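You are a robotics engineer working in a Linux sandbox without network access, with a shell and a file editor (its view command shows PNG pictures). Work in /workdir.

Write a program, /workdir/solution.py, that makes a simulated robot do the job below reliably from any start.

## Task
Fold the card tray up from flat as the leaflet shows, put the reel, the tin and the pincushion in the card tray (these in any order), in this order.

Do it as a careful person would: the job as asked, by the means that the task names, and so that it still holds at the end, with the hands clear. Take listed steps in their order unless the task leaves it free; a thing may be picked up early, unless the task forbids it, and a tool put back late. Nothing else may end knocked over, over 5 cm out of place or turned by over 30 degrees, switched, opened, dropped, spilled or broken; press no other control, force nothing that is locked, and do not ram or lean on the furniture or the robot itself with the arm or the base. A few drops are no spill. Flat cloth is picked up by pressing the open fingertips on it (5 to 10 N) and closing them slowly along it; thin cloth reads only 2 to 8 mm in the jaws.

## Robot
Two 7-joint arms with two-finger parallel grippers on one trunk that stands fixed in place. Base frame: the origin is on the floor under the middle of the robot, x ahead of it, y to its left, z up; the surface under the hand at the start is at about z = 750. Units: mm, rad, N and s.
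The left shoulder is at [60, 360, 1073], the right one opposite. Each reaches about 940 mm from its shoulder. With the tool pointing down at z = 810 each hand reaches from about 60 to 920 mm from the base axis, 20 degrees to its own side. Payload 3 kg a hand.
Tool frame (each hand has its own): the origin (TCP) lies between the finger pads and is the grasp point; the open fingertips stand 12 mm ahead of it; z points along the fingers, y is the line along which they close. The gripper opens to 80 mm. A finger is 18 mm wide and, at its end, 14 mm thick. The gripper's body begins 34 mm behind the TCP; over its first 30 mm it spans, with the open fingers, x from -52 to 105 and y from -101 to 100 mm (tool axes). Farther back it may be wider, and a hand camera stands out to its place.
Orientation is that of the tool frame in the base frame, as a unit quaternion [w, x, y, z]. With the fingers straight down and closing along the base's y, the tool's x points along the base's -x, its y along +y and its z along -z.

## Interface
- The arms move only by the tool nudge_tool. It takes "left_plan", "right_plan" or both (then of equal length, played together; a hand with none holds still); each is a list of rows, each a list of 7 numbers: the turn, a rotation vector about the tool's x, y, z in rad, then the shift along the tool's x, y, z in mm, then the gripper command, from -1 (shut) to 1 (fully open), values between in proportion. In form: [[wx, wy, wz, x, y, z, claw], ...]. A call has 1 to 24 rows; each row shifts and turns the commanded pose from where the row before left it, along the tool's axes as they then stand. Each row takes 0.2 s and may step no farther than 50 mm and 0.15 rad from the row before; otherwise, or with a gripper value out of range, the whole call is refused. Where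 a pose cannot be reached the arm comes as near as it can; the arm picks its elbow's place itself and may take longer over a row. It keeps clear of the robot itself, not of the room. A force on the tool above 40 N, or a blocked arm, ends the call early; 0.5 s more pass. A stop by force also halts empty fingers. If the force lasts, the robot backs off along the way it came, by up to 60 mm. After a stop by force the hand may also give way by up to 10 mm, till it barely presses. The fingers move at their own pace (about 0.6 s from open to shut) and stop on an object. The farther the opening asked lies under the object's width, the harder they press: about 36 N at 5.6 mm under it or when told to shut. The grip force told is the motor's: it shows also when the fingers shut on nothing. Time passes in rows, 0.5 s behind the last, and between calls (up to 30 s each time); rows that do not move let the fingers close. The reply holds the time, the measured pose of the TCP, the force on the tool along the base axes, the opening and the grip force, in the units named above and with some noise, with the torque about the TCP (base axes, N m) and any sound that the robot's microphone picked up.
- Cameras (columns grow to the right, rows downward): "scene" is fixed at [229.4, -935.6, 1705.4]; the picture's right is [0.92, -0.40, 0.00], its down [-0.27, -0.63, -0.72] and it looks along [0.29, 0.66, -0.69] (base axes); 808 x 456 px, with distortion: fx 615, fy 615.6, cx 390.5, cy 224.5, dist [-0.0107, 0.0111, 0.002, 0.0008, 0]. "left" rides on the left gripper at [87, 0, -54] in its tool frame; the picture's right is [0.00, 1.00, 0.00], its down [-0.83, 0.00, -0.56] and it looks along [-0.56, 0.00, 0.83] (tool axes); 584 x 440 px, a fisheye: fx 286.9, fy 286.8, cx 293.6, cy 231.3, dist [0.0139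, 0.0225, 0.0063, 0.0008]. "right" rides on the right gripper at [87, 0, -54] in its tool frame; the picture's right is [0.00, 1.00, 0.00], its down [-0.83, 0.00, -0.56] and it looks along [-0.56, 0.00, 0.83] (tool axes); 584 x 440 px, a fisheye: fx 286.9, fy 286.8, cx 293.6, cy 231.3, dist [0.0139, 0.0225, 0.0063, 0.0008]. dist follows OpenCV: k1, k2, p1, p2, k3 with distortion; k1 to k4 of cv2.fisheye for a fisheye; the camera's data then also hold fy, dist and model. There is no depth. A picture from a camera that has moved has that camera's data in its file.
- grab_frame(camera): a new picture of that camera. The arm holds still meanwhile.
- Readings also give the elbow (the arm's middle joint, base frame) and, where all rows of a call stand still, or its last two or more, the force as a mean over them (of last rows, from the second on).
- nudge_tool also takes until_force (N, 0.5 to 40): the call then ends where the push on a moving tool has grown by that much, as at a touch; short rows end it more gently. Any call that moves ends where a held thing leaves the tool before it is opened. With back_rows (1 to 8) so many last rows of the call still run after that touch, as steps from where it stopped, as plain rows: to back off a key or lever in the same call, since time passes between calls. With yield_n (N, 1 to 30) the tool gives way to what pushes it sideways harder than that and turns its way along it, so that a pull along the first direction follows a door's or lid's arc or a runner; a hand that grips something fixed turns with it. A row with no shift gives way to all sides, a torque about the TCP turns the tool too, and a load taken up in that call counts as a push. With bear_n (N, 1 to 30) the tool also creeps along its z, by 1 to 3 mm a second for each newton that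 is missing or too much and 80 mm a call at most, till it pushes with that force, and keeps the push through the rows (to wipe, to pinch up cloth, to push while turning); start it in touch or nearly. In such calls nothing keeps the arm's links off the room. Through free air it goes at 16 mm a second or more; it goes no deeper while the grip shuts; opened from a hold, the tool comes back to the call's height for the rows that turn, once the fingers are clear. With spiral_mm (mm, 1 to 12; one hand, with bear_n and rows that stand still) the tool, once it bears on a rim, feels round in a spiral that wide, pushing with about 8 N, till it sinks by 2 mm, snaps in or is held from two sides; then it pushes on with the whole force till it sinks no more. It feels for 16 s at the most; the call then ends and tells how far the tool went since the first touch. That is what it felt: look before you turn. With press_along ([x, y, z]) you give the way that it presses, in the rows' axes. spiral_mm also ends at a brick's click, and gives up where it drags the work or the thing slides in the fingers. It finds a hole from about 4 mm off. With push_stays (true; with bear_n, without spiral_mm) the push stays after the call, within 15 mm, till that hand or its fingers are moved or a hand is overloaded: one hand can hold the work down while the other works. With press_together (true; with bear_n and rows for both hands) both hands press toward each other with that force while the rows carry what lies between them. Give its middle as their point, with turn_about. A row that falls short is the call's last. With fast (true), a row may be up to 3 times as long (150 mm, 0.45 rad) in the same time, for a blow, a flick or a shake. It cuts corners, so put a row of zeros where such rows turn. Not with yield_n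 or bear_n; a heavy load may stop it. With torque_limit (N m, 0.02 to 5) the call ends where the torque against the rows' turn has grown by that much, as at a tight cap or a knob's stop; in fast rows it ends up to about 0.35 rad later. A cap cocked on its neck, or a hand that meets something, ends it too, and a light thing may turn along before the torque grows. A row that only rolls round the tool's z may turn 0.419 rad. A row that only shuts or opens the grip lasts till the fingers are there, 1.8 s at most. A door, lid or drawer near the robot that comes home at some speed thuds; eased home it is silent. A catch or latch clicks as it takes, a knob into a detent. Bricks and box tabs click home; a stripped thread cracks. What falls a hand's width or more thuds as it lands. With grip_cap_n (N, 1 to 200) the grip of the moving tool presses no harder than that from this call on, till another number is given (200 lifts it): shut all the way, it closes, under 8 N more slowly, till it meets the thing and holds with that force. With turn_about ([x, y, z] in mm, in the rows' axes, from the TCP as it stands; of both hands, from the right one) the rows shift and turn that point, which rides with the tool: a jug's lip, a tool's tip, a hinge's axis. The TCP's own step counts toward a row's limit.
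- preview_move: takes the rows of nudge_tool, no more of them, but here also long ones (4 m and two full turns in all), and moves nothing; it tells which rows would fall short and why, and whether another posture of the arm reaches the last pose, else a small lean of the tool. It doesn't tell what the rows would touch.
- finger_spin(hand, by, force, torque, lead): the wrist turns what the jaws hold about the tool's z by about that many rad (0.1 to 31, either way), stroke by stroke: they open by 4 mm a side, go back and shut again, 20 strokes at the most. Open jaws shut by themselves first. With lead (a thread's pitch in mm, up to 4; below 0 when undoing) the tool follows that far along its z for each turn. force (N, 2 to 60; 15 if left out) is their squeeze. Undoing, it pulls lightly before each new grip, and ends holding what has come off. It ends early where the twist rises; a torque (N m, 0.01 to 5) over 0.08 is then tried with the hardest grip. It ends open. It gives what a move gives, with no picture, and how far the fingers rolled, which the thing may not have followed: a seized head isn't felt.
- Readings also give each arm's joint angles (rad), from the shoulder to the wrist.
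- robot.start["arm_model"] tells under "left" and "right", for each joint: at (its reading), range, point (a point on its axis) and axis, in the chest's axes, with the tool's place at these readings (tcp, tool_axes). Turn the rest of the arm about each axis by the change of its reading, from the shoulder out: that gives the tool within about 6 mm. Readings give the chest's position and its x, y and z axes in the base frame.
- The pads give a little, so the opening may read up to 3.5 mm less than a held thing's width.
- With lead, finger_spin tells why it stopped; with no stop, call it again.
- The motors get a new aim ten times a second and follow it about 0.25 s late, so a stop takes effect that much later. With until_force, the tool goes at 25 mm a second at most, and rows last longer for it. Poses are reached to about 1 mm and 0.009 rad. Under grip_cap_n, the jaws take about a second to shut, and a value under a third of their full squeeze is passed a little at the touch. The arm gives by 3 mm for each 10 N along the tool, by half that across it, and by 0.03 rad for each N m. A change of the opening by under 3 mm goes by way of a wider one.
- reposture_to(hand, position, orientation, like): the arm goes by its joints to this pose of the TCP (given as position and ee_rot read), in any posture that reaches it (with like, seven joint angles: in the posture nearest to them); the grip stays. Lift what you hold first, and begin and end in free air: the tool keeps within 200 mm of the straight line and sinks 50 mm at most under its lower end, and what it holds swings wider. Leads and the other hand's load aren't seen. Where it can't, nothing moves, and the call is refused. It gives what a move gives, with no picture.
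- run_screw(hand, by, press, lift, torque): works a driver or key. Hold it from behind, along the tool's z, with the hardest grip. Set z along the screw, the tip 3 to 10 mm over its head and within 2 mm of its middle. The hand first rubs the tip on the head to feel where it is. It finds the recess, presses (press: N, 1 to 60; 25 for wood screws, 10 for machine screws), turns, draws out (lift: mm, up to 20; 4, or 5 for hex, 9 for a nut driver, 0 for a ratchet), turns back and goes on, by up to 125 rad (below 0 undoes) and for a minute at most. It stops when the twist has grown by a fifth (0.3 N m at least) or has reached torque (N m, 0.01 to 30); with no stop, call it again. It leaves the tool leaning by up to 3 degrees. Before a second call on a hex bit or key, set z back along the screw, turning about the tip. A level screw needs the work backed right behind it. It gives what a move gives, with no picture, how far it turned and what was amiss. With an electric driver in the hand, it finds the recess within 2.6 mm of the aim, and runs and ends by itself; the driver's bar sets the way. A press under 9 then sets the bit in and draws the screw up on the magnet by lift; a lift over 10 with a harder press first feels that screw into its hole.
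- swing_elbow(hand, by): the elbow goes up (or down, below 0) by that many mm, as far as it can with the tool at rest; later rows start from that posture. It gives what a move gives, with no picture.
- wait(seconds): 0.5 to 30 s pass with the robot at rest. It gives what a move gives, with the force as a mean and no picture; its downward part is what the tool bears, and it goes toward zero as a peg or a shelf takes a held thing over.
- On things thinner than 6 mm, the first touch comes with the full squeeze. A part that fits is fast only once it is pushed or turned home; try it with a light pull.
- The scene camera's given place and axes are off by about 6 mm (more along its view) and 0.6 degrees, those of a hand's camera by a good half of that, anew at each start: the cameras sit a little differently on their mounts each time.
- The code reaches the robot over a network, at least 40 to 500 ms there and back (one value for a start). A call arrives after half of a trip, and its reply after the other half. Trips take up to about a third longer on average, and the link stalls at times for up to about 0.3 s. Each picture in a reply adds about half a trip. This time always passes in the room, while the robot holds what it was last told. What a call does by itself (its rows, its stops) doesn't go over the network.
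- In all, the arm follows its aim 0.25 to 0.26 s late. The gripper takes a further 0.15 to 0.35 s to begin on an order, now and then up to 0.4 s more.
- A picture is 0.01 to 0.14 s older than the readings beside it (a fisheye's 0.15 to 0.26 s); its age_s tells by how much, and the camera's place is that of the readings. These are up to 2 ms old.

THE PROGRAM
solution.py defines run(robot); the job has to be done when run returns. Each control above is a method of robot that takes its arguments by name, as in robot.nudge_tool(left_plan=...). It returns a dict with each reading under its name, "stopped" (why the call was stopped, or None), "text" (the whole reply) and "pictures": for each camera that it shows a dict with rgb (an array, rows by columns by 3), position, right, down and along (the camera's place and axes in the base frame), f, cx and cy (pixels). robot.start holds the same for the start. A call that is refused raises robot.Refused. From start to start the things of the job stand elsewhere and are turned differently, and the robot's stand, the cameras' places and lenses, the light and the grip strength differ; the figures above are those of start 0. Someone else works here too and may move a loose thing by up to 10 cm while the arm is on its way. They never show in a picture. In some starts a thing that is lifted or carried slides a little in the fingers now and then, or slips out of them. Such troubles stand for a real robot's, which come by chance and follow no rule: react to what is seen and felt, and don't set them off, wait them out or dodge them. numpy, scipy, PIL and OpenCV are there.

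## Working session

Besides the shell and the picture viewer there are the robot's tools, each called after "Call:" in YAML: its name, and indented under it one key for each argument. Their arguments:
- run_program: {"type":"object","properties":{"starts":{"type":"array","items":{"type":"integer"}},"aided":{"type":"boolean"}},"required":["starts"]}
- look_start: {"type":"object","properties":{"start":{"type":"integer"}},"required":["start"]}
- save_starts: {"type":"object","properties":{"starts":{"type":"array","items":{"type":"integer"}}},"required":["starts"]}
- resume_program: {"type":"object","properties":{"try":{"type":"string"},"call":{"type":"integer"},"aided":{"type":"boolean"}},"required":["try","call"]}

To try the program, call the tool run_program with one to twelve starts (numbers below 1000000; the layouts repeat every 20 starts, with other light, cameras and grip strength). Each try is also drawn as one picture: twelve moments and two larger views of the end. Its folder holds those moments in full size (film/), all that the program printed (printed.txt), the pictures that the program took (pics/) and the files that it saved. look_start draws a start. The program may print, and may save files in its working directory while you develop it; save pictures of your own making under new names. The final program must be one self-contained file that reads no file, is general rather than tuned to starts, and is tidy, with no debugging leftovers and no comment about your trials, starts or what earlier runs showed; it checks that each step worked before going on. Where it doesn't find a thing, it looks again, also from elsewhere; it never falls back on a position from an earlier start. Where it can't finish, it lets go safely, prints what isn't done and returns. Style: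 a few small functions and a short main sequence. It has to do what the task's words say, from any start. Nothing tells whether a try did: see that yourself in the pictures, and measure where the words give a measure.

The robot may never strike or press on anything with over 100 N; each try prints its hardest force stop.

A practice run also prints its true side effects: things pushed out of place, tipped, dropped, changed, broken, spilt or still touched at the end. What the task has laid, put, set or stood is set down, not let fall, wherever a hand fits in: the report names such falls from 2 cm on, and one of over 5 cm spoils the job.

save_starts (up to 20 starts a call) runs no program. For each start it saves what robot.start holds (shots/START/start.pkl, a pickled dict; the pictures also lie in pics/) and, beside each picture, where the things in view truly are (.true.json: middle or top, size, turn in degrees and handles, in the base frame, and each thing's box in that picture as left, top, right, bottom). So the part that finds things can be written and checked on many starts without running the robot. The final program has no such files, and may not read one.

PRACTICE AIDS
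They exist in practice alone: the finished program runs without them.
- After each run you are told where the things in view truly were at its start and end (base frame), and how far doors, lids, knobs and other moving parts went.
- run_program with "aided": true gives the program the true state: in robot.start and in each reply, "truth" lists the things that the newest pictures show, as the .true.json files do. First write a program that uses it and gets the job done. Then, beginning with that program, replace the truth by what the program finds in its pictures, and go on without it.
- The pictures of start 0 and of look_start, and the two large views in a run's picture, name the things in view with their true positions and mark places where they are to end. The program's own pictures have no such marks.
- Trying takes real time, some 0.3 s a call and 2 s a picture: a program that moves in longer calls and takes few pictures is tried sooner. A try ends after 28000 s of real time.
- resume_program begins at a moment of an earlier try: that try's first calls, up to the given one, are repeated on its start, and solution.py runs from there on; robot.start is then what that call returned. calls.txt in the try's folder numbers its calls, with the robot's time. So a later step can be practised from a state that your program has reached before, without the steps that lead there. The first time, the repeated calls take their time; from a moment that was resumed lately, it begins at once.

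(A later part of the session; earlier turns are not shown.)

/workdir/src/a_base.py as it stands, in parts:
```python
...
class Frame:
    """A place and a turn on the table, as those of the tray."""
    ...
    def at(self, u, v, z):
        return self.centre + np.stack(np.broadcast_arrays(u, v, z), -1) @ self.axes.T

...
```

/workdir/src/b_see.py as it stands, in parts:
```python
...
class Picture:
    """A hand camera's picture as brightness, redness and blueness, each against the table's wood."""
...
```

```bash
cd /workdir && cat src/c_fold.py src/d_things.py src/z_dbg.py
```

```text
# ---------------------------------------------------------------- folding

def touch_table(arms, hand):
    """Feel for the table with the fingertips and stay just clear of it."""
    depth = arms.aim[hand][0][2] - (TABLE + TIP - 2.5)
    if arms.go(hand, arms.shifted(hand, -UP * depth), step=1, until_force=2):
        expect(arms.position(hand)[2] < TABLE + TIP + 2.2, "the fingers have come down on the card")


def span(arms, way):
    return abs((arms.position("left") - arms.position("right")) @ way)


def clamp(arms, pusher, way, force, width):
    """Push the card against the other hand, then raise the force between the two by stages."""
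    for stage in np.linspace(0, force, int(np.ceil(force / 9)) + 1)[1:]:
        for _ in range(3):
            if stage < 10:
                along = [float(x) for x in way @ arms.aim[pusher][1]]
                arms.go(pusher, *STAY * 5, resume=2, bear_n=float(stage), press_along=along)
            else:
                arms.both(lambda h: STAY * 5, resume=2, bear_n=float(stage), press_together=True)
            if -arms.force(pusher) @ way > 0.6 * stage:
                break
        expect(abs(span(arms, way) - width) < 8, "the card is not between the hands")


def slide_blank(scene, spot):
    """Take the blank between the two hands by the ends of its near ears and slide it to the spot."""
    arms, tray = scene.arms, clear_space(scene, spot)

    def beside_ear(frame, hand, u, z):
        return frame.at(SIDE[hand] * u, 90, z), frame.across(hand, -2), 0

    arms.travel({h: beside_ear(tray, h, 190, 140) for h in HANDS})
    arms.both(lambda h: [beside_ear(tray, h, 183, 65)])
    arms.lower({h: [beside_ear(tray, h, 183, 18)] for h in HANDS})
    for hand in HANDS:
        touch_table(arms, hand)
    clamp(arms, tray.near, -SIDE[tray.near] * tray.u, 6, 350)
    grips = {h: tray.local(arms.aim[h][0]) + 7 * UP for h in HANDS}
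    scene.tray = spot
    arms.both(lambda h: [(f.at(*grips[h]), f.across(h, -2), None) for f in tray.route(spot)] + STAY * 2,
              bear_n=6, press_together=True)
    arms.both(lambda h: [beside_ear(spot, h, 188, 20), beside_ear(spot, h, 192, 140)], step=20, resume=1)
    tray = scene.locate_tray()
    expect(apart(tray.centre, spot.centre) < 15 and abs(tray.yaw - spot.yaw) < 5, "the blank has not come along")


def at_wall(tray, hand, v, z, lean, u=0):
    """The pose that has the open fingertips' inner edge at v and z, outside the hand's long wall."""
    axes = tray.along(hand, lean)
    return tray.at(SIDE[hand] * u, tray.wall[hand] * v, z) - axes @ (-9, 0, TIP), axes, 80


def come_to_walls(arms, tray, v):
    arms.travel({h: at_wall(tray, h, 135, 125, 0, 90) for h in HANDS})
    arms.both(lambda h: [at_wall(tray, h, v[h], 70, 0)])


def crease_walls(scene, stages):
    """Squeeze the blank between its long edges and lift these, so that the long walls start to fold.

    Each stage is a force and the height that the edges are lifted to with it.
    """
    def inward(z):
        return WALL - np.sqrt(WALL ** 2 - z ** 2)

    arms, tray = scene.arms, clear_space(scene)
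    flat, height = len(stages) == 1, 0
    come_to_walls(arms, tray, dict.fromkeys(HANDS, 132))
    arms.lower({h: [at_wall(tray, h, 131, 5 if flat else 2, -3 if flat else 0)] + STAY for h in HANDS})
    for hand in HANDS if flat else ():
        touch_table(arms, hand)
    clamp(arms, tray.far, tray.v, stages[0][0], 266)
    for force, top in stages:
        arms.both(lambda h: [arms.shifted(h, UP * (z - height) - tray.wall[h] * tray.v * (inward(z) - inward(height)))
                             for z in range(height + 2, top + 1, 2)] + STAY, bear_n=force, press_together=True)
        height = top
    arms.both(lambda h: [arms.shifted(h, tray.wall[h] * tray.v * (8 + inward(height)) - UP * 0.55 * height),
                         at_wall(tray, h, 142, 20, 0)], step=8, resume=1)


def bend_wall(scene, hand, other_stands):
    """Push the hand's long wall up and far past upright, so that it stays standing.

    The other hand waits low at the far side of the tray and keeps it from sliding.
    """
    def on_wall(angle):
        lean, below = np.interp(angle, (72, 120), (0, 25)), np.interp(angle, (45, 75, 135), (8, 12, 20))
        slope = max(angle, 90 - lean)
        v = EDGE + WALL * cos(angle) + CARD / 2 * sin(angle) - below * cos(slope)
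        z = CARD / 2 * (1 - cos(angle)) + WALL * sin(angle) - below * sin(slope)
        return at_wall(tray, hand, v, max(z, 3), lean)

    arms, tray, other = scene.arms, clear_space(scene), OTHER[hand]
    stop = [(110, 20, 10), (82, 18, 20), (74, 18, 20), (65, 18, 20)] if other_stands else \
           [(133, 4, 0), (126, 4, 0), (122, 4, 2), (119, 4, 5)]
    come_to_walls(arms, tray, {hand: 133, other: stop[0][0]})
    arms.lower({hand: [at_wall(tray, hand, 133, 4, 0)], other: [at_wall(tray, other, *stop[0])]})
    arms.move({hand: [at_wall(tray, hand, 121, 4, 0)], other: [at_wall(tray, other, *p) for p in stop[1:]]}, step=10)
    for angles in ((25, 32, 38, 45, 55, 65, 75), (85, 95, 105, 115, 125), (133,), (141,), (148,)):
        arms.move({hand: [on_wall(a) for a in angles] + STAY * 2, other: STAY}, step=5)
    arms.move({hand: [on_wall(a) for a in (125, 105, 85)] + [at_wall(tray, hand, 110, 35, 15)],
               other: [at_wall(tray, other, *p) for p in stop[::-1]]}, step=12, resume=1)
    arms.both(lambda h: [at_wall(tray, h, 135, 125, 0, 60)])


def hold_wall(scene, hand, ready):
    """Pinch the hand's long wall and keep the tray down by it; the other hand comes to `ready`."""
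    arms, tray = scene.arms, scene.tray

    def astride(v, z):
        return tray.at(SIDE[hand] * 78, tray.wall[hand] * v, z), tray.across(hand), 60

    arms.travel({hand: astride(73, 130), OTHER[hand]: ready})
    arms.go(hand, astride(73, 85))
    arms.lower({hand: [astride(72, 50), astride(67, 32)]})
    arms.go(hand, (None, None, 0))
    expect(1.5 < arms.width(hand) < 4.5, "the long wall is not in the jaws")
    arms.keep_down(hand, 14)


def fold_ears(scene, hand):
    """Sweep the two ears at the hand's end inwards, well past square, with the shut fingers."""
    def finger(u, v, z):
        axes = tray.across(hand, 10)
        return tray.at(SIDE[hand] * u, v, z) - TIP * axes[:, 2], axes, 0

    def on_ear(wall, hinge, angle, z=30):
        clear = FINGER * abs(cos(angle)) + 9 * sin(angle) + 1.5
        return finger(EAR + 42 * cos(angle) + clear * sin(angle),
                      wall * (hinge - 42 * sin(angle) + clear * cos(angle)), z)

    arms, tray = scene.arms, clear_space(scene)
    hold_wall(scene, OTHER[hand], finger(160, 0, 125))
    for wall, hinge, outside in ((-tray.wall[hand], EDGE, 95), (tray.wall[hand], 72, 108)):
        arms.go(hand, finger(147, wall * outside, 80))
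        arms.lower({hand: [finger(147, wall * outside, 30)]})
        arms.go(hand, *[on_ear(wall, hinge, a) for a in (*range(0, 150, 15), 145, 155)], *STAY * 2, step=7, resume=1)
        arms.go(hand, *[on_ear(wall, hinge, a) for a in (130, 110, 90, 70, 55)], on_ear(wall, hinge, 55, 80),
                step=12, resume=1)
    arms.let_go()


def at_flap(tray, hand, u, z):
    """The pose that has the shut fingertips' inner edge at u and z."""
    return tray.at(SIDE[hand] * (u + FINGER), 0, z + TIP), tray.along(hand), 0


def around_flap(tray, hand, outer, inner):
    """The pose that has the pad of the outer fingertip at one (u, z) and that of the inner at another."""
    (u, z), gap = np.add(outer, inner) / 2, np.subtract(outer, inner)
    axes = turn(np.cross(UP, SIDE[hand] * tray.u), -bearing(gap)) @ tray.along(hand)
    return tray.at(SIDE[hand] * u, 0, z) - TIP * axes[:, 2], axes, np.hypot(*gap)


def on_inner_wall(angle, length):
    """(u, z) on the inner wall, this far from the fold, when it has come this far from upright."""
    return 104 - length * sin(angle) + CARD / 2 * cos(angle), 65 + length * cos(angle) + CARD / 2 * sin(angle)


def start_flap(arms, tray, hand):
    """Press on the flap's edge and swing it up, so that afterwards the fingers can get under it."""
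    def outward(angle):
        return SIDE[hand] * tray.u * cos(angle) + UP * sin(angle)

    def press(path, force, angle, **options):
        along = [float(x) for x in -outward(angle) @ arms.aim[hand][1]]
        arms.go(hand, *path, bear_n=force, press_along=along, **options)

    arms.go(hand, at_flap(tray, hand, 237, 55))
    arms.lower({hand: [at_flap(tray, hand, 237, 5)] + STAY})
    touch_table(arms, hand)
    press([arms.shifted(hand, UP * 0.5)] + STAY * 6, 6, 0, resume=2)
    expect(abs(abs(tray.local(arms.position(hand))[0]) - FINGER - 229) < 6, "the flap's edge is not felt")
    for start, end in ((0, 20), (20, 38), (38, 55)):
        press([arms.shifted(hand, 63 * (outward(a) - outward(start))) for a in np.linspace(start, end, 8)[1:]] + STAY,
              9, (start + end) / 2)
    arms.go(hand, at_flap(tray, hand, 222, 38), at_flap(tray, hand, 242, 22), step=8)


def raise_flap(arms, tray, hand):
    """Stand the flap up against the ears and get its fold between the fingers."""
    def under_flap(angle):
        length = np.interp(angle, (8, 25), (120, 114))
        return at_flap(tray, hand, END + length * cos(angle), max(3, length * sin(angle) - 14))

    arms.go(hand, at_flap(tray, hand, 240, 3), at_flap(tray, hand, 227, 3), step=8, resume=1)
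    arms.go(hand, *[under_flap(a) for a in range(12, 93, 8)], at_flap(tray, hand, 88, 104),
            at_flap(tray, hand, 73, 99), *STAY * 2, step=8, resume=1)
    arms.go(hand, around_flap(tray, hand, (146, 99), (86, 99)),
            around_flap(tray, hand, (132, 57), on_inner_wall(52, 32)), *STAY * 2, step=6, resume=2)
    arms.go(hand, around_flap(tray, hand, (116, 53), on_inner_wall(70, 36)),
            around_flap(tray, hand, (111, 49), on_inner_wall(82, 35)), *STAY * 2, step=5, resume=2)


def draw_walls_in(arms, tray, hand):
    """Press on the two ears at the hand's end and draw them together, so that both long walls stand upright."""
    def over_ears(z):
        return tray.at(SIDE[hand] * 107, 0, z + TIP), tray.across(hand), 80

    arms.holder = None
    arms.go(hand, (None, None, 40))
    arms.rise([hand], 90)
    arms.go(hand, over_ears(78), over_ears(68), *STAY)
    arms.go(hand, *STAY * 5, resume=1, bear_n=7)
    expect(abs(arms.position(hand)[2] - TABLE - TIP - 61) < 6, "the ears are not felt")
    for opening in (70, 60, 48):
        arms.go(hand, arms.shifted(hand, -1.2 * UP, opening), *STAY * 2, resume=1)
        arms.keep_down(hand, 10)


def tuck_flap(arms, tray, hand):
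    """Pinch the inner wall down into the tray and press on the fold with the palm till the tabs click."""
    def upright(u, z, opening):
        return tray.at(SIDE[hand] * u, 0, z), tray.along(hand), opening

    for z, angle in ((44, 100), (38, 125), (34, 150)):
        arms.go(hand, around_flap(tray, hand, (110, z), on_inner_wall(angle, 33)), *STAY * 2, step=5, resume=3)
    arms.go(hand, upright(104, 45, 0), *STAY * 2, step=3, resume=3)
    arms.heard = ""
    for _ in range(5):
        arms.go(hand, *STAY * 4, resume=2, grip_cap_n=200)
        arms.go(hand, *STAY * 4, resume=2, grip_cap_n=9)
        for force in (10, 19, 27, 2):
            arms.go(hand, *STAY * 5, resume=2, bear_n=force)
        if arms.heard.count("click") >= 2:
            return
    raise Trouble("the tabs have not clicked")


def close_end(scene, hand):
    """Roll the flap at the hand's end over the ears and lock it in the floor."""
    arms, tray = scene.arms, clear_space(scene)
    hold_wall(scene, OTHER[hand], at_flap(tray, hand, 237, 125))
    start_flap(arms, tray, hand)
    raise_flap(arms, tray, hand)
    if not scene.closed:
        draw_walls_in(arms, tray, OTHER[hand])
    tuck_flap(arms, tray, hand)
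    scene.closed.append(hand)
    arms.let_go()


# ---------------------------------------------------------------- making room

# Boxes about the tray's middle that the card and the hands sweep: half length, half width, underside.
SLIDING = ((233, 69, 0), (195, 127, 0), (215, 195, 44), (292, 120, 44))
FOLDING = ((272, 75, 0), (175, 135, 0), (62, 200, 0), (355, 35, 44), (275, 110, 44), (105, 175, 44), (30, 250, 44))
# (u, v) of the farthest points that the card and the hands reach, and of those that need the table.
REACHES = np.array([(235, 65), (170, 112), (165, 170), (335, 22), (95, 155), (15, 232)])
FOOTING = np.array([(47, 155), (255, 0), (110, 70)])


def in_the_way(name, point, route, margin):
    """Would the thing, at this point, hinder sliding the blank along the route or folding it at the end?"""
    radius, height = THINGS[name][:2]
    for frame, boxes in [(f, SLIDING) for f in route if len(route) > 1] + [(route[-1], FOLDING)]:
        u, v, _ = abs(frame.local(point))
        if any(np.hypot(max(0, u - a), max(0, v - b)) < radius + margin and height > z for a, b, z in boxes):
            return True
    return False


def choose_spot(scene):
    """Where to fold: turned so that each arm has a long wall of its own, and clear of all else."""
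    def lack(kind, frame, points):
        u, v = np.vstack([points * signs for signs in itertools.product((1, -1), repeat=2)]).T
        return max(0, 15 - scene.table.room(kind, frame.at(u, v, 0)).min())

    def cost(spot):
        route = scene.tray.route(spot)
        crowded = sum(in_the_way(name, point, route[::3] + [spot], 20) for name, point in scene.things.items())
        return (8 * lack("leaflet", spot, REACHES) + 3 * lack("top", spot, FOOTING) + 60 * crowded
                + (apart(spot.centre, (540, 0)) / 12) ** 2 + 0.5 * abs(spot.yaw - scene.tray.yaw))

    return min((Frame((x, y), yaw) for x in range(420, 670, 10) for y in range(-100, 101, 20) for yaw in (55, 125)),
               key=cost)


def choose_parking(scene, name, hand, route):
    """The nearest free place on the table for a thing that is in the way."""
    points = grid((300, 800), (-700, 700), 15.0).reshape(-1, 3)
    points = points[(scene.table.room("top", points) > 55) & (scene.table.room("leaflet", points) > 120)]
    for point in sorted(points, key=lambda p: apart(p, scene.things[name])):
        if (300 < apart(point, shoulder(hand)) < 700 and not in_the_way(name, point, route, 45)
                and all(apart(point, p) > 95 for other, p in scene.things.items() if other != name)):
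            return point
    raise Trouble(f"there is no room for the {name}")


def clear_space(scene, spot=None):
    """Find the tray, and set aside whatever stands in the way of the work on it."""
    while True:
        tray = scene.locate_tray()
        route = tray.route(spot) if spot else [tray]
        blocking = [n for n, point in scene.things.items() if in_the_way(n, point, route, 20 if spot else 0)]
        if not blocking:
            return tray
        for name in sorted(blocking, key=lambda n: -apart(scene.things[n], tray.centre)):
            attempt(set_aside, scene, name, route)


# ---------------------------------------------------------------- the things

def hand_for(scene, name):
    if name not in scene.things:
        scene.locate_thing(name, "right")
    return "left" if scene.things[name][1] > scene.tray.centre[1] else "right"


def grasp_axes(scene, name, hand, point):
    """Tool axes that keep the fingers off the thing's neighbours, and the hand off the leaflet."""
    others = [(p, THINGS[n][0]) for n, p in scene.things.items() if n != name]
    usual = scene.tray.yaw + 90 - 90 * SIDE[hand]

    def merit(heading):
        x, y, _ = facing(heading).T
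        fingers = [point + k * y for k in (-58, -42, 42, 58)]
        gaps = [apart(f, p) - radius - 12 for f in fingers for p, radius in others]
        gaps += [max(abs(scene.tray.local(f))[:2] - (END, EDGE)) - 12 for f in fingers if scene.closed]
        body = [point + 100 * y, point - 100 * y, point + 105 * x, point - 50 * x]
        return min([20, *gaps, scene.table.room("leaflet", body).min() - 20]) - abs(heading - usual) / 30

    return facing(max(180 - SIDE[hand] * np.arange(-60, 151, 10), key=merit))


def pick_up(scene, name, hand):
    """Grasp the thing from above and lift it a little."""
    arms, (radius, _, grasp, _) = scene.arms, THINGS[name]
    point = scene.locate_thing(name, hand)
    axes = grasp_axes(scene, name, hand, point)
    arms.travel({hand: (point + UP * 125, axes, min(80, 2 * radius + 30))})
    points = point + grid((-50, 50), (-50, 50), 1.0, -TABLE)
    fit = spot_thing(scene.grab(hand), name, points, 1.0)
    expect(fit.max() > 0.55 and apart(points.reshape(-1, 3)[fit.argmax()], point) < 9, f"the {name} has moved")
    arms.go(hand, (point + UP * 70, None, None))
    arms.lower({hand: [(point + UP * grasp, None, None)] + STAY})
    arms.go(hand, (None, None, 0))
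    expect(abs(arms.width(hand) - 2 * radius + 2) < 9, f"the {name} is not in the jaws")
    arms.go(hand, arms.shifted(hand, 14 * UP), step=8)


def carry(scene, name, hand, goal, axes, over=None):
    """Take the held thing to above the goal: low while the way is free, else over what is in it."""
    def free(point):
        gaps = [apart(point, p) - THINGS[n][0] for n, p in scene.things.items() if n != name]
        gaps += [max(abs(scene.tray.local(point))[:2] - (END, EDGE))] if scene.closed else []
        return min(gaps, default=99) > 62 and scene.table.room("top", point)[0] > 20

    arms, grasp = scene.arms, THINGS[name][2]
    start = arms.aim[hand][0] * (1, 1, 0) + UP * TABLE
    low = list(itertools.takewhile(free, np.linspace(start, goal, 40)))
    path = [(p + UP * (grasp + 14), None, None) for p in low[-1:]]
    if len(low) < 40:
        path += [(p + UP * (grasp + 78), a, None) for p, a in (((low or [start])[-1], None), (goal, axes))]
    arms.go(hand, *path, (goal + UP * (grasp + 14), axes, None) if len(low) == 40 else STAY[0], *STAY, step=25)
    expect(arms.width(hand) > 2 * THINGS[name][0] - 12, f"the {name} has slipped out")


def set_down(arms, hand, height):
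    """Lower the held thing till it stands, at about this height of the TCP, and open."""
    depth = arms.aim[hand][0][2] - TABLE - height + 6
    stands = arms.go(hand, arms.shifted(hand, -UP * depth), step=3, until_force=3)
    arms.go(hand, (None, None, min(80, arms.width(hand) + 14)), *STAY)
    arms.rise([hand])
    return stands


def set_aside(scene, name, route):
    hand = hand_for(scene, name)
    goal = choose_parking(scene, name, hand, route)
    pick_up(scene, name, hand)
    carry(scene, name, hand, goal, grasp_axes(scene, name, hand, goal))
    set_down(scene.arms, hand, THINGS[name][2])
    scene.things[name] = goal
    scene.locate_thing(name, hand)


def put_in(scene, name):
    tray, hand = scene.locate_tray(), hand_for(scene, name)
    goal = tray.at(THINGS[name][3], 0, 0)
    pick_up(scene, name, hand)
    scene.arms.move(scene.make_way(hand, goal) and {h: [g] for h, g in scene.make_way(hand, goal).items()}
                    or {hand: STAY})
    carry(scene, name, hand, goal, tray.across(hand))
    set_down(scene.arms, hand, THINGS[name][2] + CARD)
    scene.things[name] = goal
    u, v, _ = abs(tray.local(scene.locate_thing(name, hand, tray.yaw + 90)))
    expect(u < 85 and v < 50, f"the {name} is not in the tray")


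# ---------------------------------------------------------------- the job

def attempt(step, scene, *details):
    """Do a step; where it goes wrong, let go and begin it again."""
    for left in (3, 2, 1, 0):
        try:
            return step(scene, *details)
        except Trouble as trouble:
            print(f"{step.__name__}: {trouble}")
            scene.arms.let_go()
            if not left:
                raise


def get_bearings(scene):
    scene.survey()
    scene.tray = scene.table.find_blank()
    for hand in HANDS:
        scene.calibrate(hand)


def fold_tray(scene):
    spot = choose_spot(scene)
    attempt(slide_blank, scene, spot)
    attempt(crease_walls, scene, [(27, 24)])
    attempt(crease_walls, scene, [(26, 16), (18, 32)])
    attempt(bend_wall, scene, spot.near, False)
    attempt(bend_wall, scene, spot.far, True)
    for step in (fold_ears, close_end):
        for hand in (spot.near, spot.far):
            attempt(step, scene, hand)


def run(robot):
    scene = Scene(Arms(robot))
    try:
        attempt(get_bearings, scene)
        fold_tray(scene)
        for name in THINGS:
            attempt(put_in, scene, name)
    except Trouble as trouble:
        print("Not finished:", trouble)
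    scene.arms.rise(height=220)

# ================= debug layer
import json as _json, time as _time
np.set_printoptions(precision=1,suppress=True,linewidth=170)
_T={}; _log=open('log.txt','w'); _shots=[]
def _p(*a): print(*a,file=_log,flush=True)
def _take(rep):
    t=rep.get('truth')
    if t:
        if isinstance(t,dict): t=t.get('things',t)
        for x in _T.values(): x['old']=True
        for x in t: _T[x['name']]=x
def _angles():
    return ' '.join(''.join(w[0] for w in n[10:].split()).upper()+'=%d'%t['now']+('?' if t.get('old') else '') for n,t in sorted(_T.items()) if 'now' in t and abs(t['now'])>0.9)
class _Robot:
    def __init__(s,r): s.r=r; s.start=r.start; s.Refused=r.Refused; s.n=0; _take(r.start); s.scene=None
    def nudge_tool(s,**k):
        import sys
        f=sys._getframe(1); names=[]
        while f:
            if f.f_code.co_name not in ('send','move','go','both','attempt','<lambda>','<dictcomp>','<listcomp>','run','_run0','w'): names.append(f.f_code.co_name)
            f=f.f_back
        rep=s.r.nudge_tool(**k); s.n+=1; F=s.scene.tray or Frame((0,0),0)
        ex=[l[:200] for l in rep['text'].split('\n') if not l.startswith(('stops so far','left_','right_','clock','chest','left joints allow','right joints allow')) and 'as much as was asked' not in l]
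        _p(s.n,'<'.join(names[:2]),{a:(round(b,1) if isinstance(b,float) else b) for a,b in k.items() if 'plan' not in a and a!='press_along'} or '',' | '.join(f"{h[0]}{'*' if h+'_plan' in k else ''} p{F.local(np.array(rep[h+'_position']))} F{np.array(rep[h+'_contact_force'])@F.axes} w{rep[h+'_grip_width']}" for h in HANDS),ex or '')
        return rep
    def grab_frame(s,camera):
        rep=s.r.grab_frame(camera=camera); s.n+=1; _take(rep); sc=s.scene
        d=rep['pictures'][camera]; cv2.imwrite(f'shot_{s.n:03d}.png',np.asarray(d['rgb'])[...,::-1])
        _json.dump({'cam':{k:(np.asarray(v).tolist()) for k,v in d.items() if k!='rgb'},'hand':camera,'truth':_T,'closed':sc.closed,'shift':(sc.arms.axes(camera)@sc.error[camera]).tolist(),'guess':[*sc.tray.centre[:2],sc.tray.yaw] if sc.tray else None},open(f'shot_{s.n:03d}.json','w'))
        _p(s.n,'LOOK',camera,_angles()); return rep
_S0=Scene.__init__
def _init(s,arms): _S0(s,arms); arms.robot.scene=s
Scene.__init__=_init
_fit0=fit_marks; CHEAT=False
def fit_marks(picture,guess,marks,reach):
    F,fits=_fit0(picture,guess,marks,reach); t=_T.get('card tray')
    e=f" err {(F.centre-t['centre'])@F.axes[:,:2]} {(F.yaw-t['yaw']+90)%180-90:.1f}" if t else ''
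    _p('   FIT',reach,F.centre[:2],round(F.yaw,1),(fits*100).astype(int),e)
    if CHEAT and t and (fits.min()<0.2 or apart(F.centre,t['centre'])>8): _p('   CHEAT'); return Frame(t['centre'],t['yaw']),np.ones(4)
    return F,fits
_att0=attempt
def attempt(step,scene,*d):
    _p('=====',step.__name__,[x for x in d if isinstance(x,(str,bool))],'t',scene.arms.reply['clock'],{n:p[:2] for n,p in scene.things.items()},*[f'{x.centre[:2]} {x.yaw}' for x in d if isinstance(x,Frame)])
    return _att0(step,scene,*d)
_e0=Trouble.__init__
def _einit(s,*a): _e0(s,*a); _p('   TROUBLE',*a)
Trouble.__init__=_einit
_run0=run
def run(robot): _run0(_Robot(robot))
```

```bash
cd /workdir && ls runs/043_start0 | head -30; find runs/043_start0 -name 'shot_*.png' | sort | tr '\n' ' '; grep -E "=====|FIT|CHEAT|TROUBLE" $(find runs/043_start0 -name log.txt) | cut -c1-200
```

```text
calls.txt
film
film.png
log.txt
pics
printed.txt
shot_003.json
shot_003.png
shot_005.json
shot_005.png
shot_008.json
shot_008.png
shot_011.json
shot_011.png
shot_014.json
shot_014.png
shot_017.json
shot_017.png
shot_020.json
shot_020.png
shot_032.json
shot_032.png
shot_037.json
shot_037.png
shot_049.json
shot_049.png
shot_052.json
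shot_052.png
shot_066.json
shot_066.png
runs/043_start0/shot_003.png runs/043_start0/shot_005.png runs/043_start0/shot_008.png runs/043_start0/shot_011.png runs/043_start0/shot_014.png runs/043_start0/shot_017.png runs/043_start0/shot_020.png runs/043_start0/shot_032.png runs/043_start0/shot_037.png runs/043_start0/shot_049.png runs/043_start0/shot_052.png runs/043_start0/shot_066.png runs/043_start0/shot_079.png runs/043_start0/shot_093.png runs/043_start0/shot_107.png runs/043_start0/shot_127.png runs/043_start0/shot_147.png runs/043_start0/shot_202.png runs/043_start0/shot_247.png runs/043_start0/shot_250.png runs/043_start0/shot_253.png runs/043_start0/shot_266.png runs/043_start0/shot_269.png runs/043_start0/shot_272.png runs/043_start0/shot_275.png runs/043_start0/shot_288.png runs/043_start0/shot_291.png runs/043_start0/shot_294.png runs/043_start0/shot_297.png runs/043_start0/shot_305.png runs/043_start0/shot_308.png runs/043_start0/shot_311.png runs/043_start0/shot_314.png runs/043_start0/shot_327.png ===== get_bearings [] t 0.0 {}
   FIT 15 [559.3 -30.1] 79.4 [44 29 29 47]  err [-2.6  2.3] 1.4
   FIT 15 [559.9 -32.8] 78.5 [54 43 36 33]  err [-5.1  1.1] 0.5
   FIT 15 [561.7 -30.9] 78.4 [86 48 38 58]  err [-2.9 -0.3] 0.4
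   FIT 15 [561.5 -31.1] 78.2 [53 41 45 54]  err [-3.1 -0.1] 0.2
===== slide_blank [] t 21.8 {'reel': array([ 582., -408.]), 'tin': array([ 496., -374.]), 'pincushion': array([594., 280.])} [550.   0.] 55
   FIT 15 [560.9 -30.9] 78.4 [55 41 39 36]  err [-3.1  0.5] 0.4
   FIT 15 [552.3 -17.2] 61.1 [ 6 53 38 22]  err [-2.7  0.4] -1.9
   CHEAT
   TROUBLE the blank has not come along
   FIT 15 [552.1 -17.3] 63.4 [47 44 42 44]  err [-2.9  0.7] 0.4
   FIT 15 [549.8 -12.7] 56.4 [34 39 47 47]  err [-2.1 -3.5] 0.4
===== crease_walls [] t 76.5 {'reel': array([ 582., -408.]), 'tin': array([ 496., -374.]), 'pincushion': array([594., 280.])}
   FIT 15 [549.6 -12.9] 56.5 [38 35 45 44]  err [-2.4 -3.5] 0.5
===== crease_walls [] t 103.2 {'reel': array([ 582., -408.]), 'tin': array([ 496., -374.]), 'pincushion': array([594., 280.])}
   FIT 15 [543.2  -9.4] 56.6 [41 37 49 44]  err [-1.6 -0.1] -0.4
===== bend_wall ['left', False] t 132.5 {'reel': array([ 582., -408.]), 'tin': array([ 496., -374.]), 'pincushion': array([594., 280.])}
   FIT 15 [540.5  -7.5] 56.8 [53 42 40 41]  err [-2.9 -3.7] -0.2
===== bend_wall ['right', True] t 166.4 {'reel': array([ 582., -408.]), 'tin': array([ 496., -374.]), 'pincushion': array([594., 280.])}
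   FIT 15 [547.4 -11.9] 57.1 [44 40 43 44]  err [-2.  -4.1] 0.1
===== fold_ears ['left'] t 199.8 {'reel': array([ 582., -408.]), 'tin': array([ 496., -374.]), 'pincushion': array([594., 280.])}
   FIT 15 [545.5 -10.4] 57.5 [42 36 46 44]  err [-1.5 -3.9] 0.5
===== fold_ears ['right'] t 248.9 {'reel': array([ 582., -408.]), 'tin': array([ 496., -374.]), 'pincushion': array([594., 280.])}
   FIT 15 [547.4 -12.3] 57.1 [43 18 37 47]  err [-2.3 -4.3] 0.1
   CHEAT
===== close_end ['left'] t 295.9 {'reel': array([ 582., -408.]), 'tin': array([ 496., -374.]), 'pincushion': array([594., 280.])}
   FIT 15 [549.3 -11.9] 56.4 [24 30 53 60]  err [-2.  -4.1] -0.6
===== close_end ['right'] t 393.4 {'reel': array([ 582., -408.]), 'tin': array([ 496., -374.]), 'pincushion': array([594., 280.])}
   FIT 15 [552.8 -12.9] 57.5 [86 18 14 12 11  6]  err [-0.9 -3.9] -0.5
   CHEAT
===== put_in ['reel'] t 480.6 {'reel': array([ 582., -408.]), 'tin': array([ 496., -374.]), 'pincushion': array([594., 280.])}
   FIT 15 [558.5 -14.8] 57.6 [21  0 16  0]  err [ 0.5 -9.7] -0.4
   CHEAT
===== put_in ['tin'] t 520.6 {'reel': array([547.5, -10.5]), 'tin': array([ 496., -374.]), 'pincushion': array([594., 280.])}
   FIT 15 [554.4  -9.8] 57.9 [11 17  0 11]  err [ 2.5 -3.6] -0.1
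   CHEAT
===== put_in ['pincushion'] t 557.0 {'reel': array([547.5, -10.5]), 'tin': array([517.8, -58.2]), 'pincushion': array([594., 280.])}
   FIT 15 [555.2  -9.4] 57.6 [11 16  0 10]  err [ 3.3 -4.1] -0.4
   CHEAT
   TROUBLE the pincushion is not in the jaws
   FIT 15 [555.2  -9.4] 57.6 [10 18  0 12]  err [ 3.3 -4.1] -0.4
   CHEAT
```

```bash
cd /workdir && cat runs/043_start0/shot_247.json | python3 -c "import json,sys; d=json.load(sys.stdin); print(json.dumps(d['truth']['card tray'])); print(d['cam'].keys(), d['shift'], d['guess'], list(d['truth']))"
python3 - <<'E'
import cv2,numpy as np
ims=[cv2.imread(f'/workdir/runs/043_start0/shot_{n:03d}.png') for n in (49,107,147,202,247,291)]
cv2.imwrite('/workdir/pics/v.png',np.vstack([np.hstack(ims[:3]),np.hstack(ims[3:])]))
E
```

```text
{"name": "card tray", "centre": [550.0, -10.0, 751.0], "size": [216.0, 133.0, 3.0], "yaw": 58.0, "tilt": 0, "foot_top_z": [750.0, 753.0]}
dict_keys(['position', 'right', 'down', 'along', 'f', 'cx', 'cy', 'fy', 'dist', 'model', 'age_s']) [1.58373819499859, 1.1562759530504272, 0.004831721016975034] [550.0, -10.0, 58.0] ['card tray', 'reel', 'card tray inside', 'tin', 'pincushion', 'card tray left inner wall', 'card tray right wall top', 'card tray right inner wall', 'card tray right outer wall', 'card tray right back ear', 'card tray left wall top', 'card tray left outer wall', 'card tray left front ear', 'card tray right front ear', 'card tray left back ear', 'card tray back wall', 'card tray front wall']
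```

View /workdir/pics/v.png

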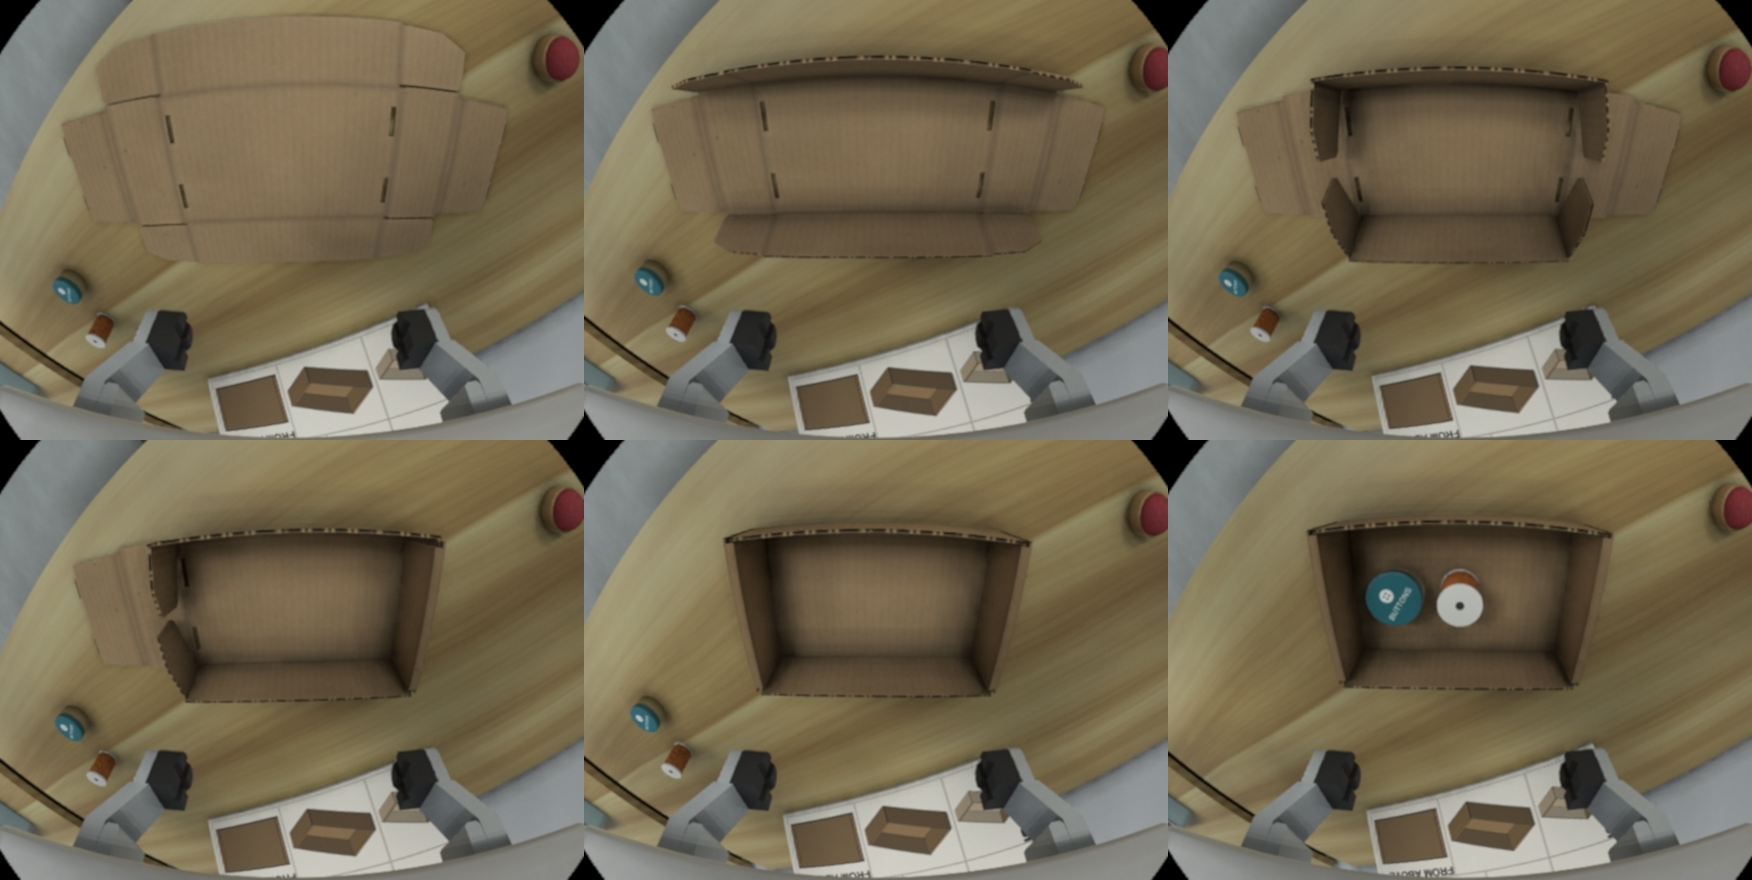

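```bash
cd /workdir && cat > dev/v.py <<'E'
import json,sys,cv2,numpy as np,glob
src=''.join(open(f'/workdir/src/{f}').read() for f in ('a_base.py','b_see.py','c_fold.py','d_things.py'))
exec(src)
np.set_printoptions(precision=1,suppress=True,linewidth=170)
def shot(run,n,shift=True,wood=None):
    d=glob.glob(f'/workdir/runs/{run:03d}_*')[0]
    j=json.load(open(f'{d}/shot_{n:03d}.json')); c=dict(j['cam']); c['rgb']=cv2.imread(f'{d}/shot_{n:03d}.png')[...,::-1]
    p=Picture(c,np.array(j['shift']) if shift else 0.0,wood); t=j['truth'].get('card tray')
    return p,(Frame(t['centre'],t['yaw']) if t else None),j
def rect(p,F,z,s=0.75,U=250,V=140):
    u,v=np.meshgrid(np.arange(-U,U,s),np.arange(-V,V,s))
    return p.at(F.at(u,-v,z))
def show(t,lo,hi): return (np.nan_to_num(np.clip((t-lo)/(hi-lo),0,1))*255).astype(np.uint8)
E
python3 - <<'E'
exec(open('/workdir/dev/v.py').read())
rows=[]
for n in (49,147,202,291):
    p,F,j=shot(43,n); t=p.tone
    rows.append(np.hstack([show(t[...,0],-1.2,0.5),show(t[...,1],-0.15,0.25),show(t[...,2],-0.1,0.3)]))
cv2.imwrite('/workdir/pics/v.png',np.vstack(rows))
E
```

```text
(no output)
```

View /workdir/pics/v.png

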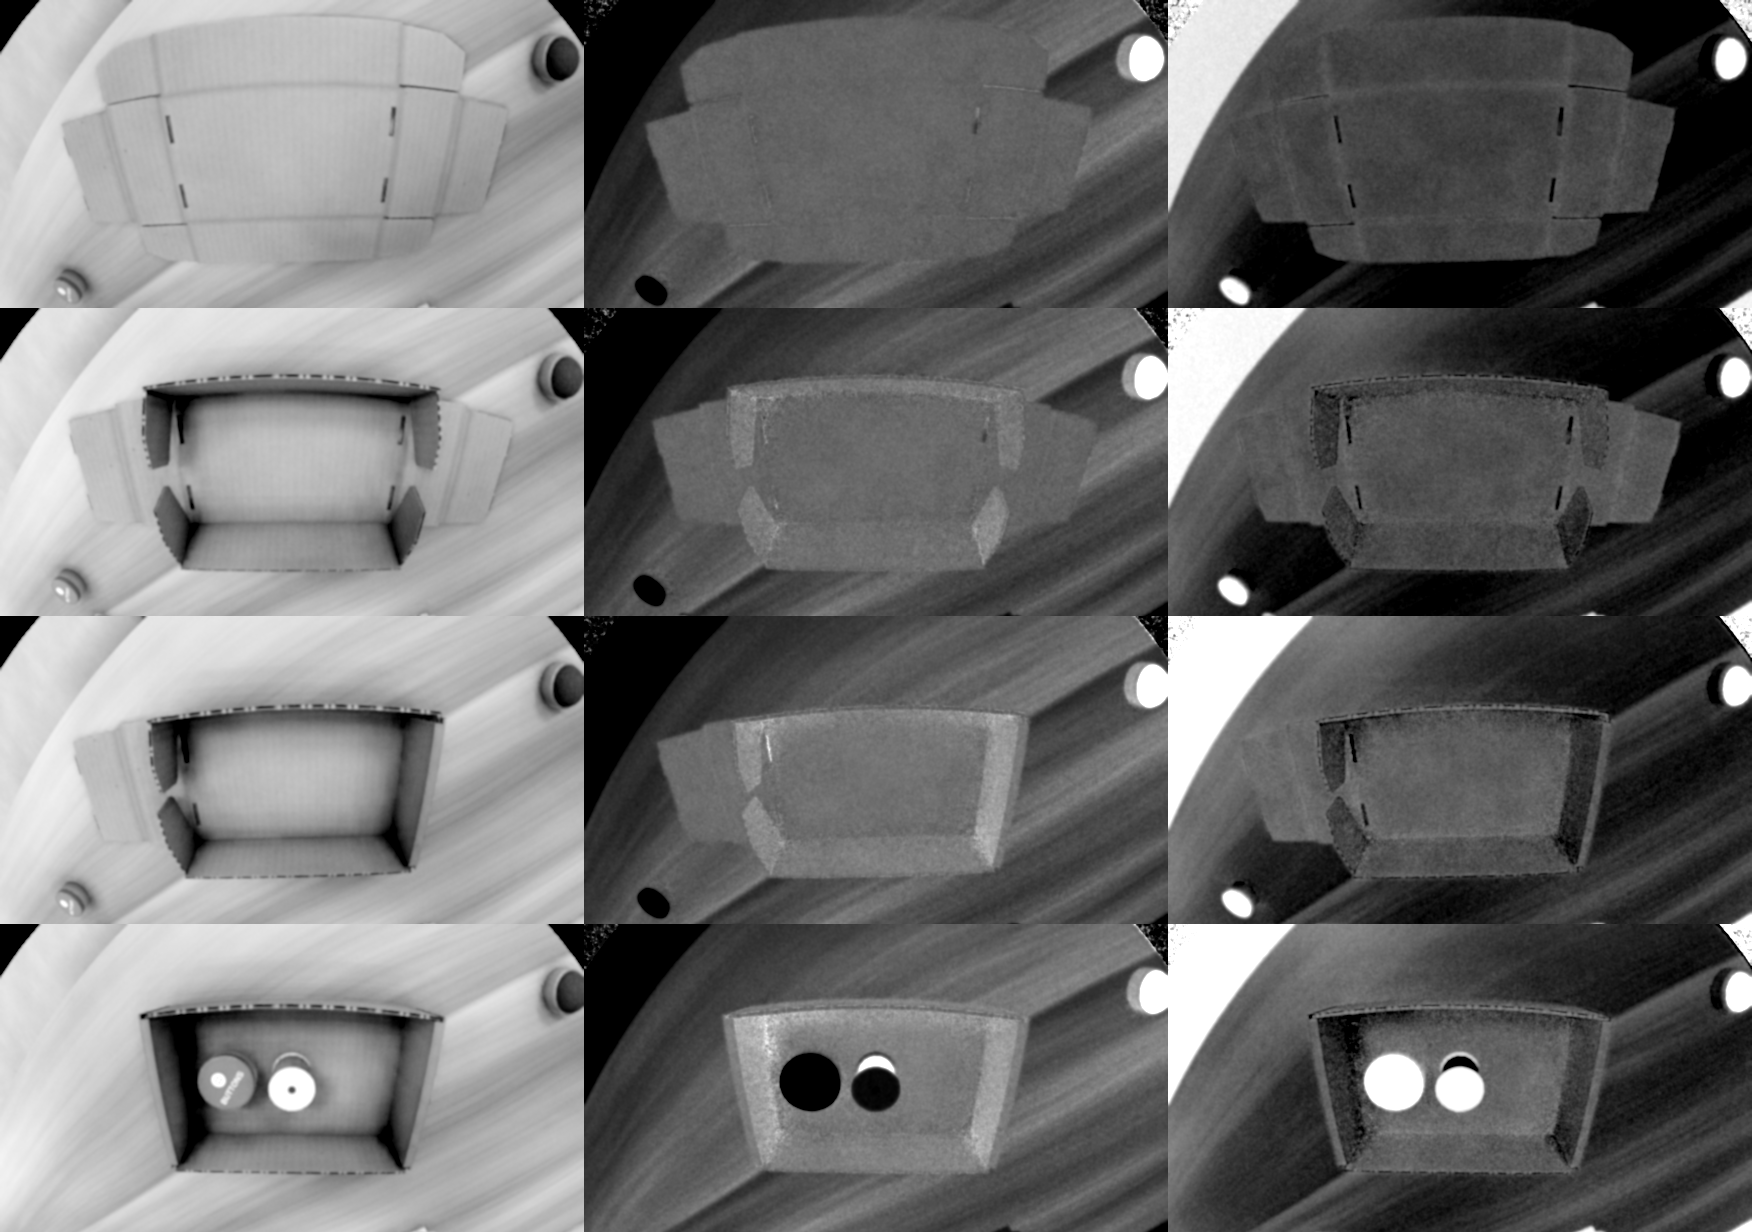

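```bash
cd /workdir && python3 - <<'E'
exec(open('/workdir/dev/v.py').read())
rows=[]
for n,z in ((49,2.8),(147,2.8),(202,62),(247,62)):
    p,F,j=shot(43,n,False); t=rect(p,F,z,0.7,245,115)
    im=np.hstack([show(t[...,0],-1.4,0.5),show(t[...,1]+0.6*t[...,2],-0.08,0.2)])
    im=cv2.cvtColor(im,cv2.COLOR_GRAY2BGR)
    for off in (0,700):
        for u in (-231,-166,-108,0,108,166,231):
            x=int((u+245)/.7)+off; im[:6,x]=(0,0,255); im[-6:,x]=(0,0,255); im[160:168,x]=(0,0,255)
        for v in (-66.5,-49,-21,0,21,49,66.5):
            y=int((115-v)/.7); im[y,off+345:off+355]=(0,0,255);im[y,off+190:off+196]=(0,0,255);im[y,off+504:off+510]=(0,0,255)
    rows.append(im)
cv2.imwrite('/workdir/pics/v.png',np.vstack(rows))
E
```

```text
(no output)
```

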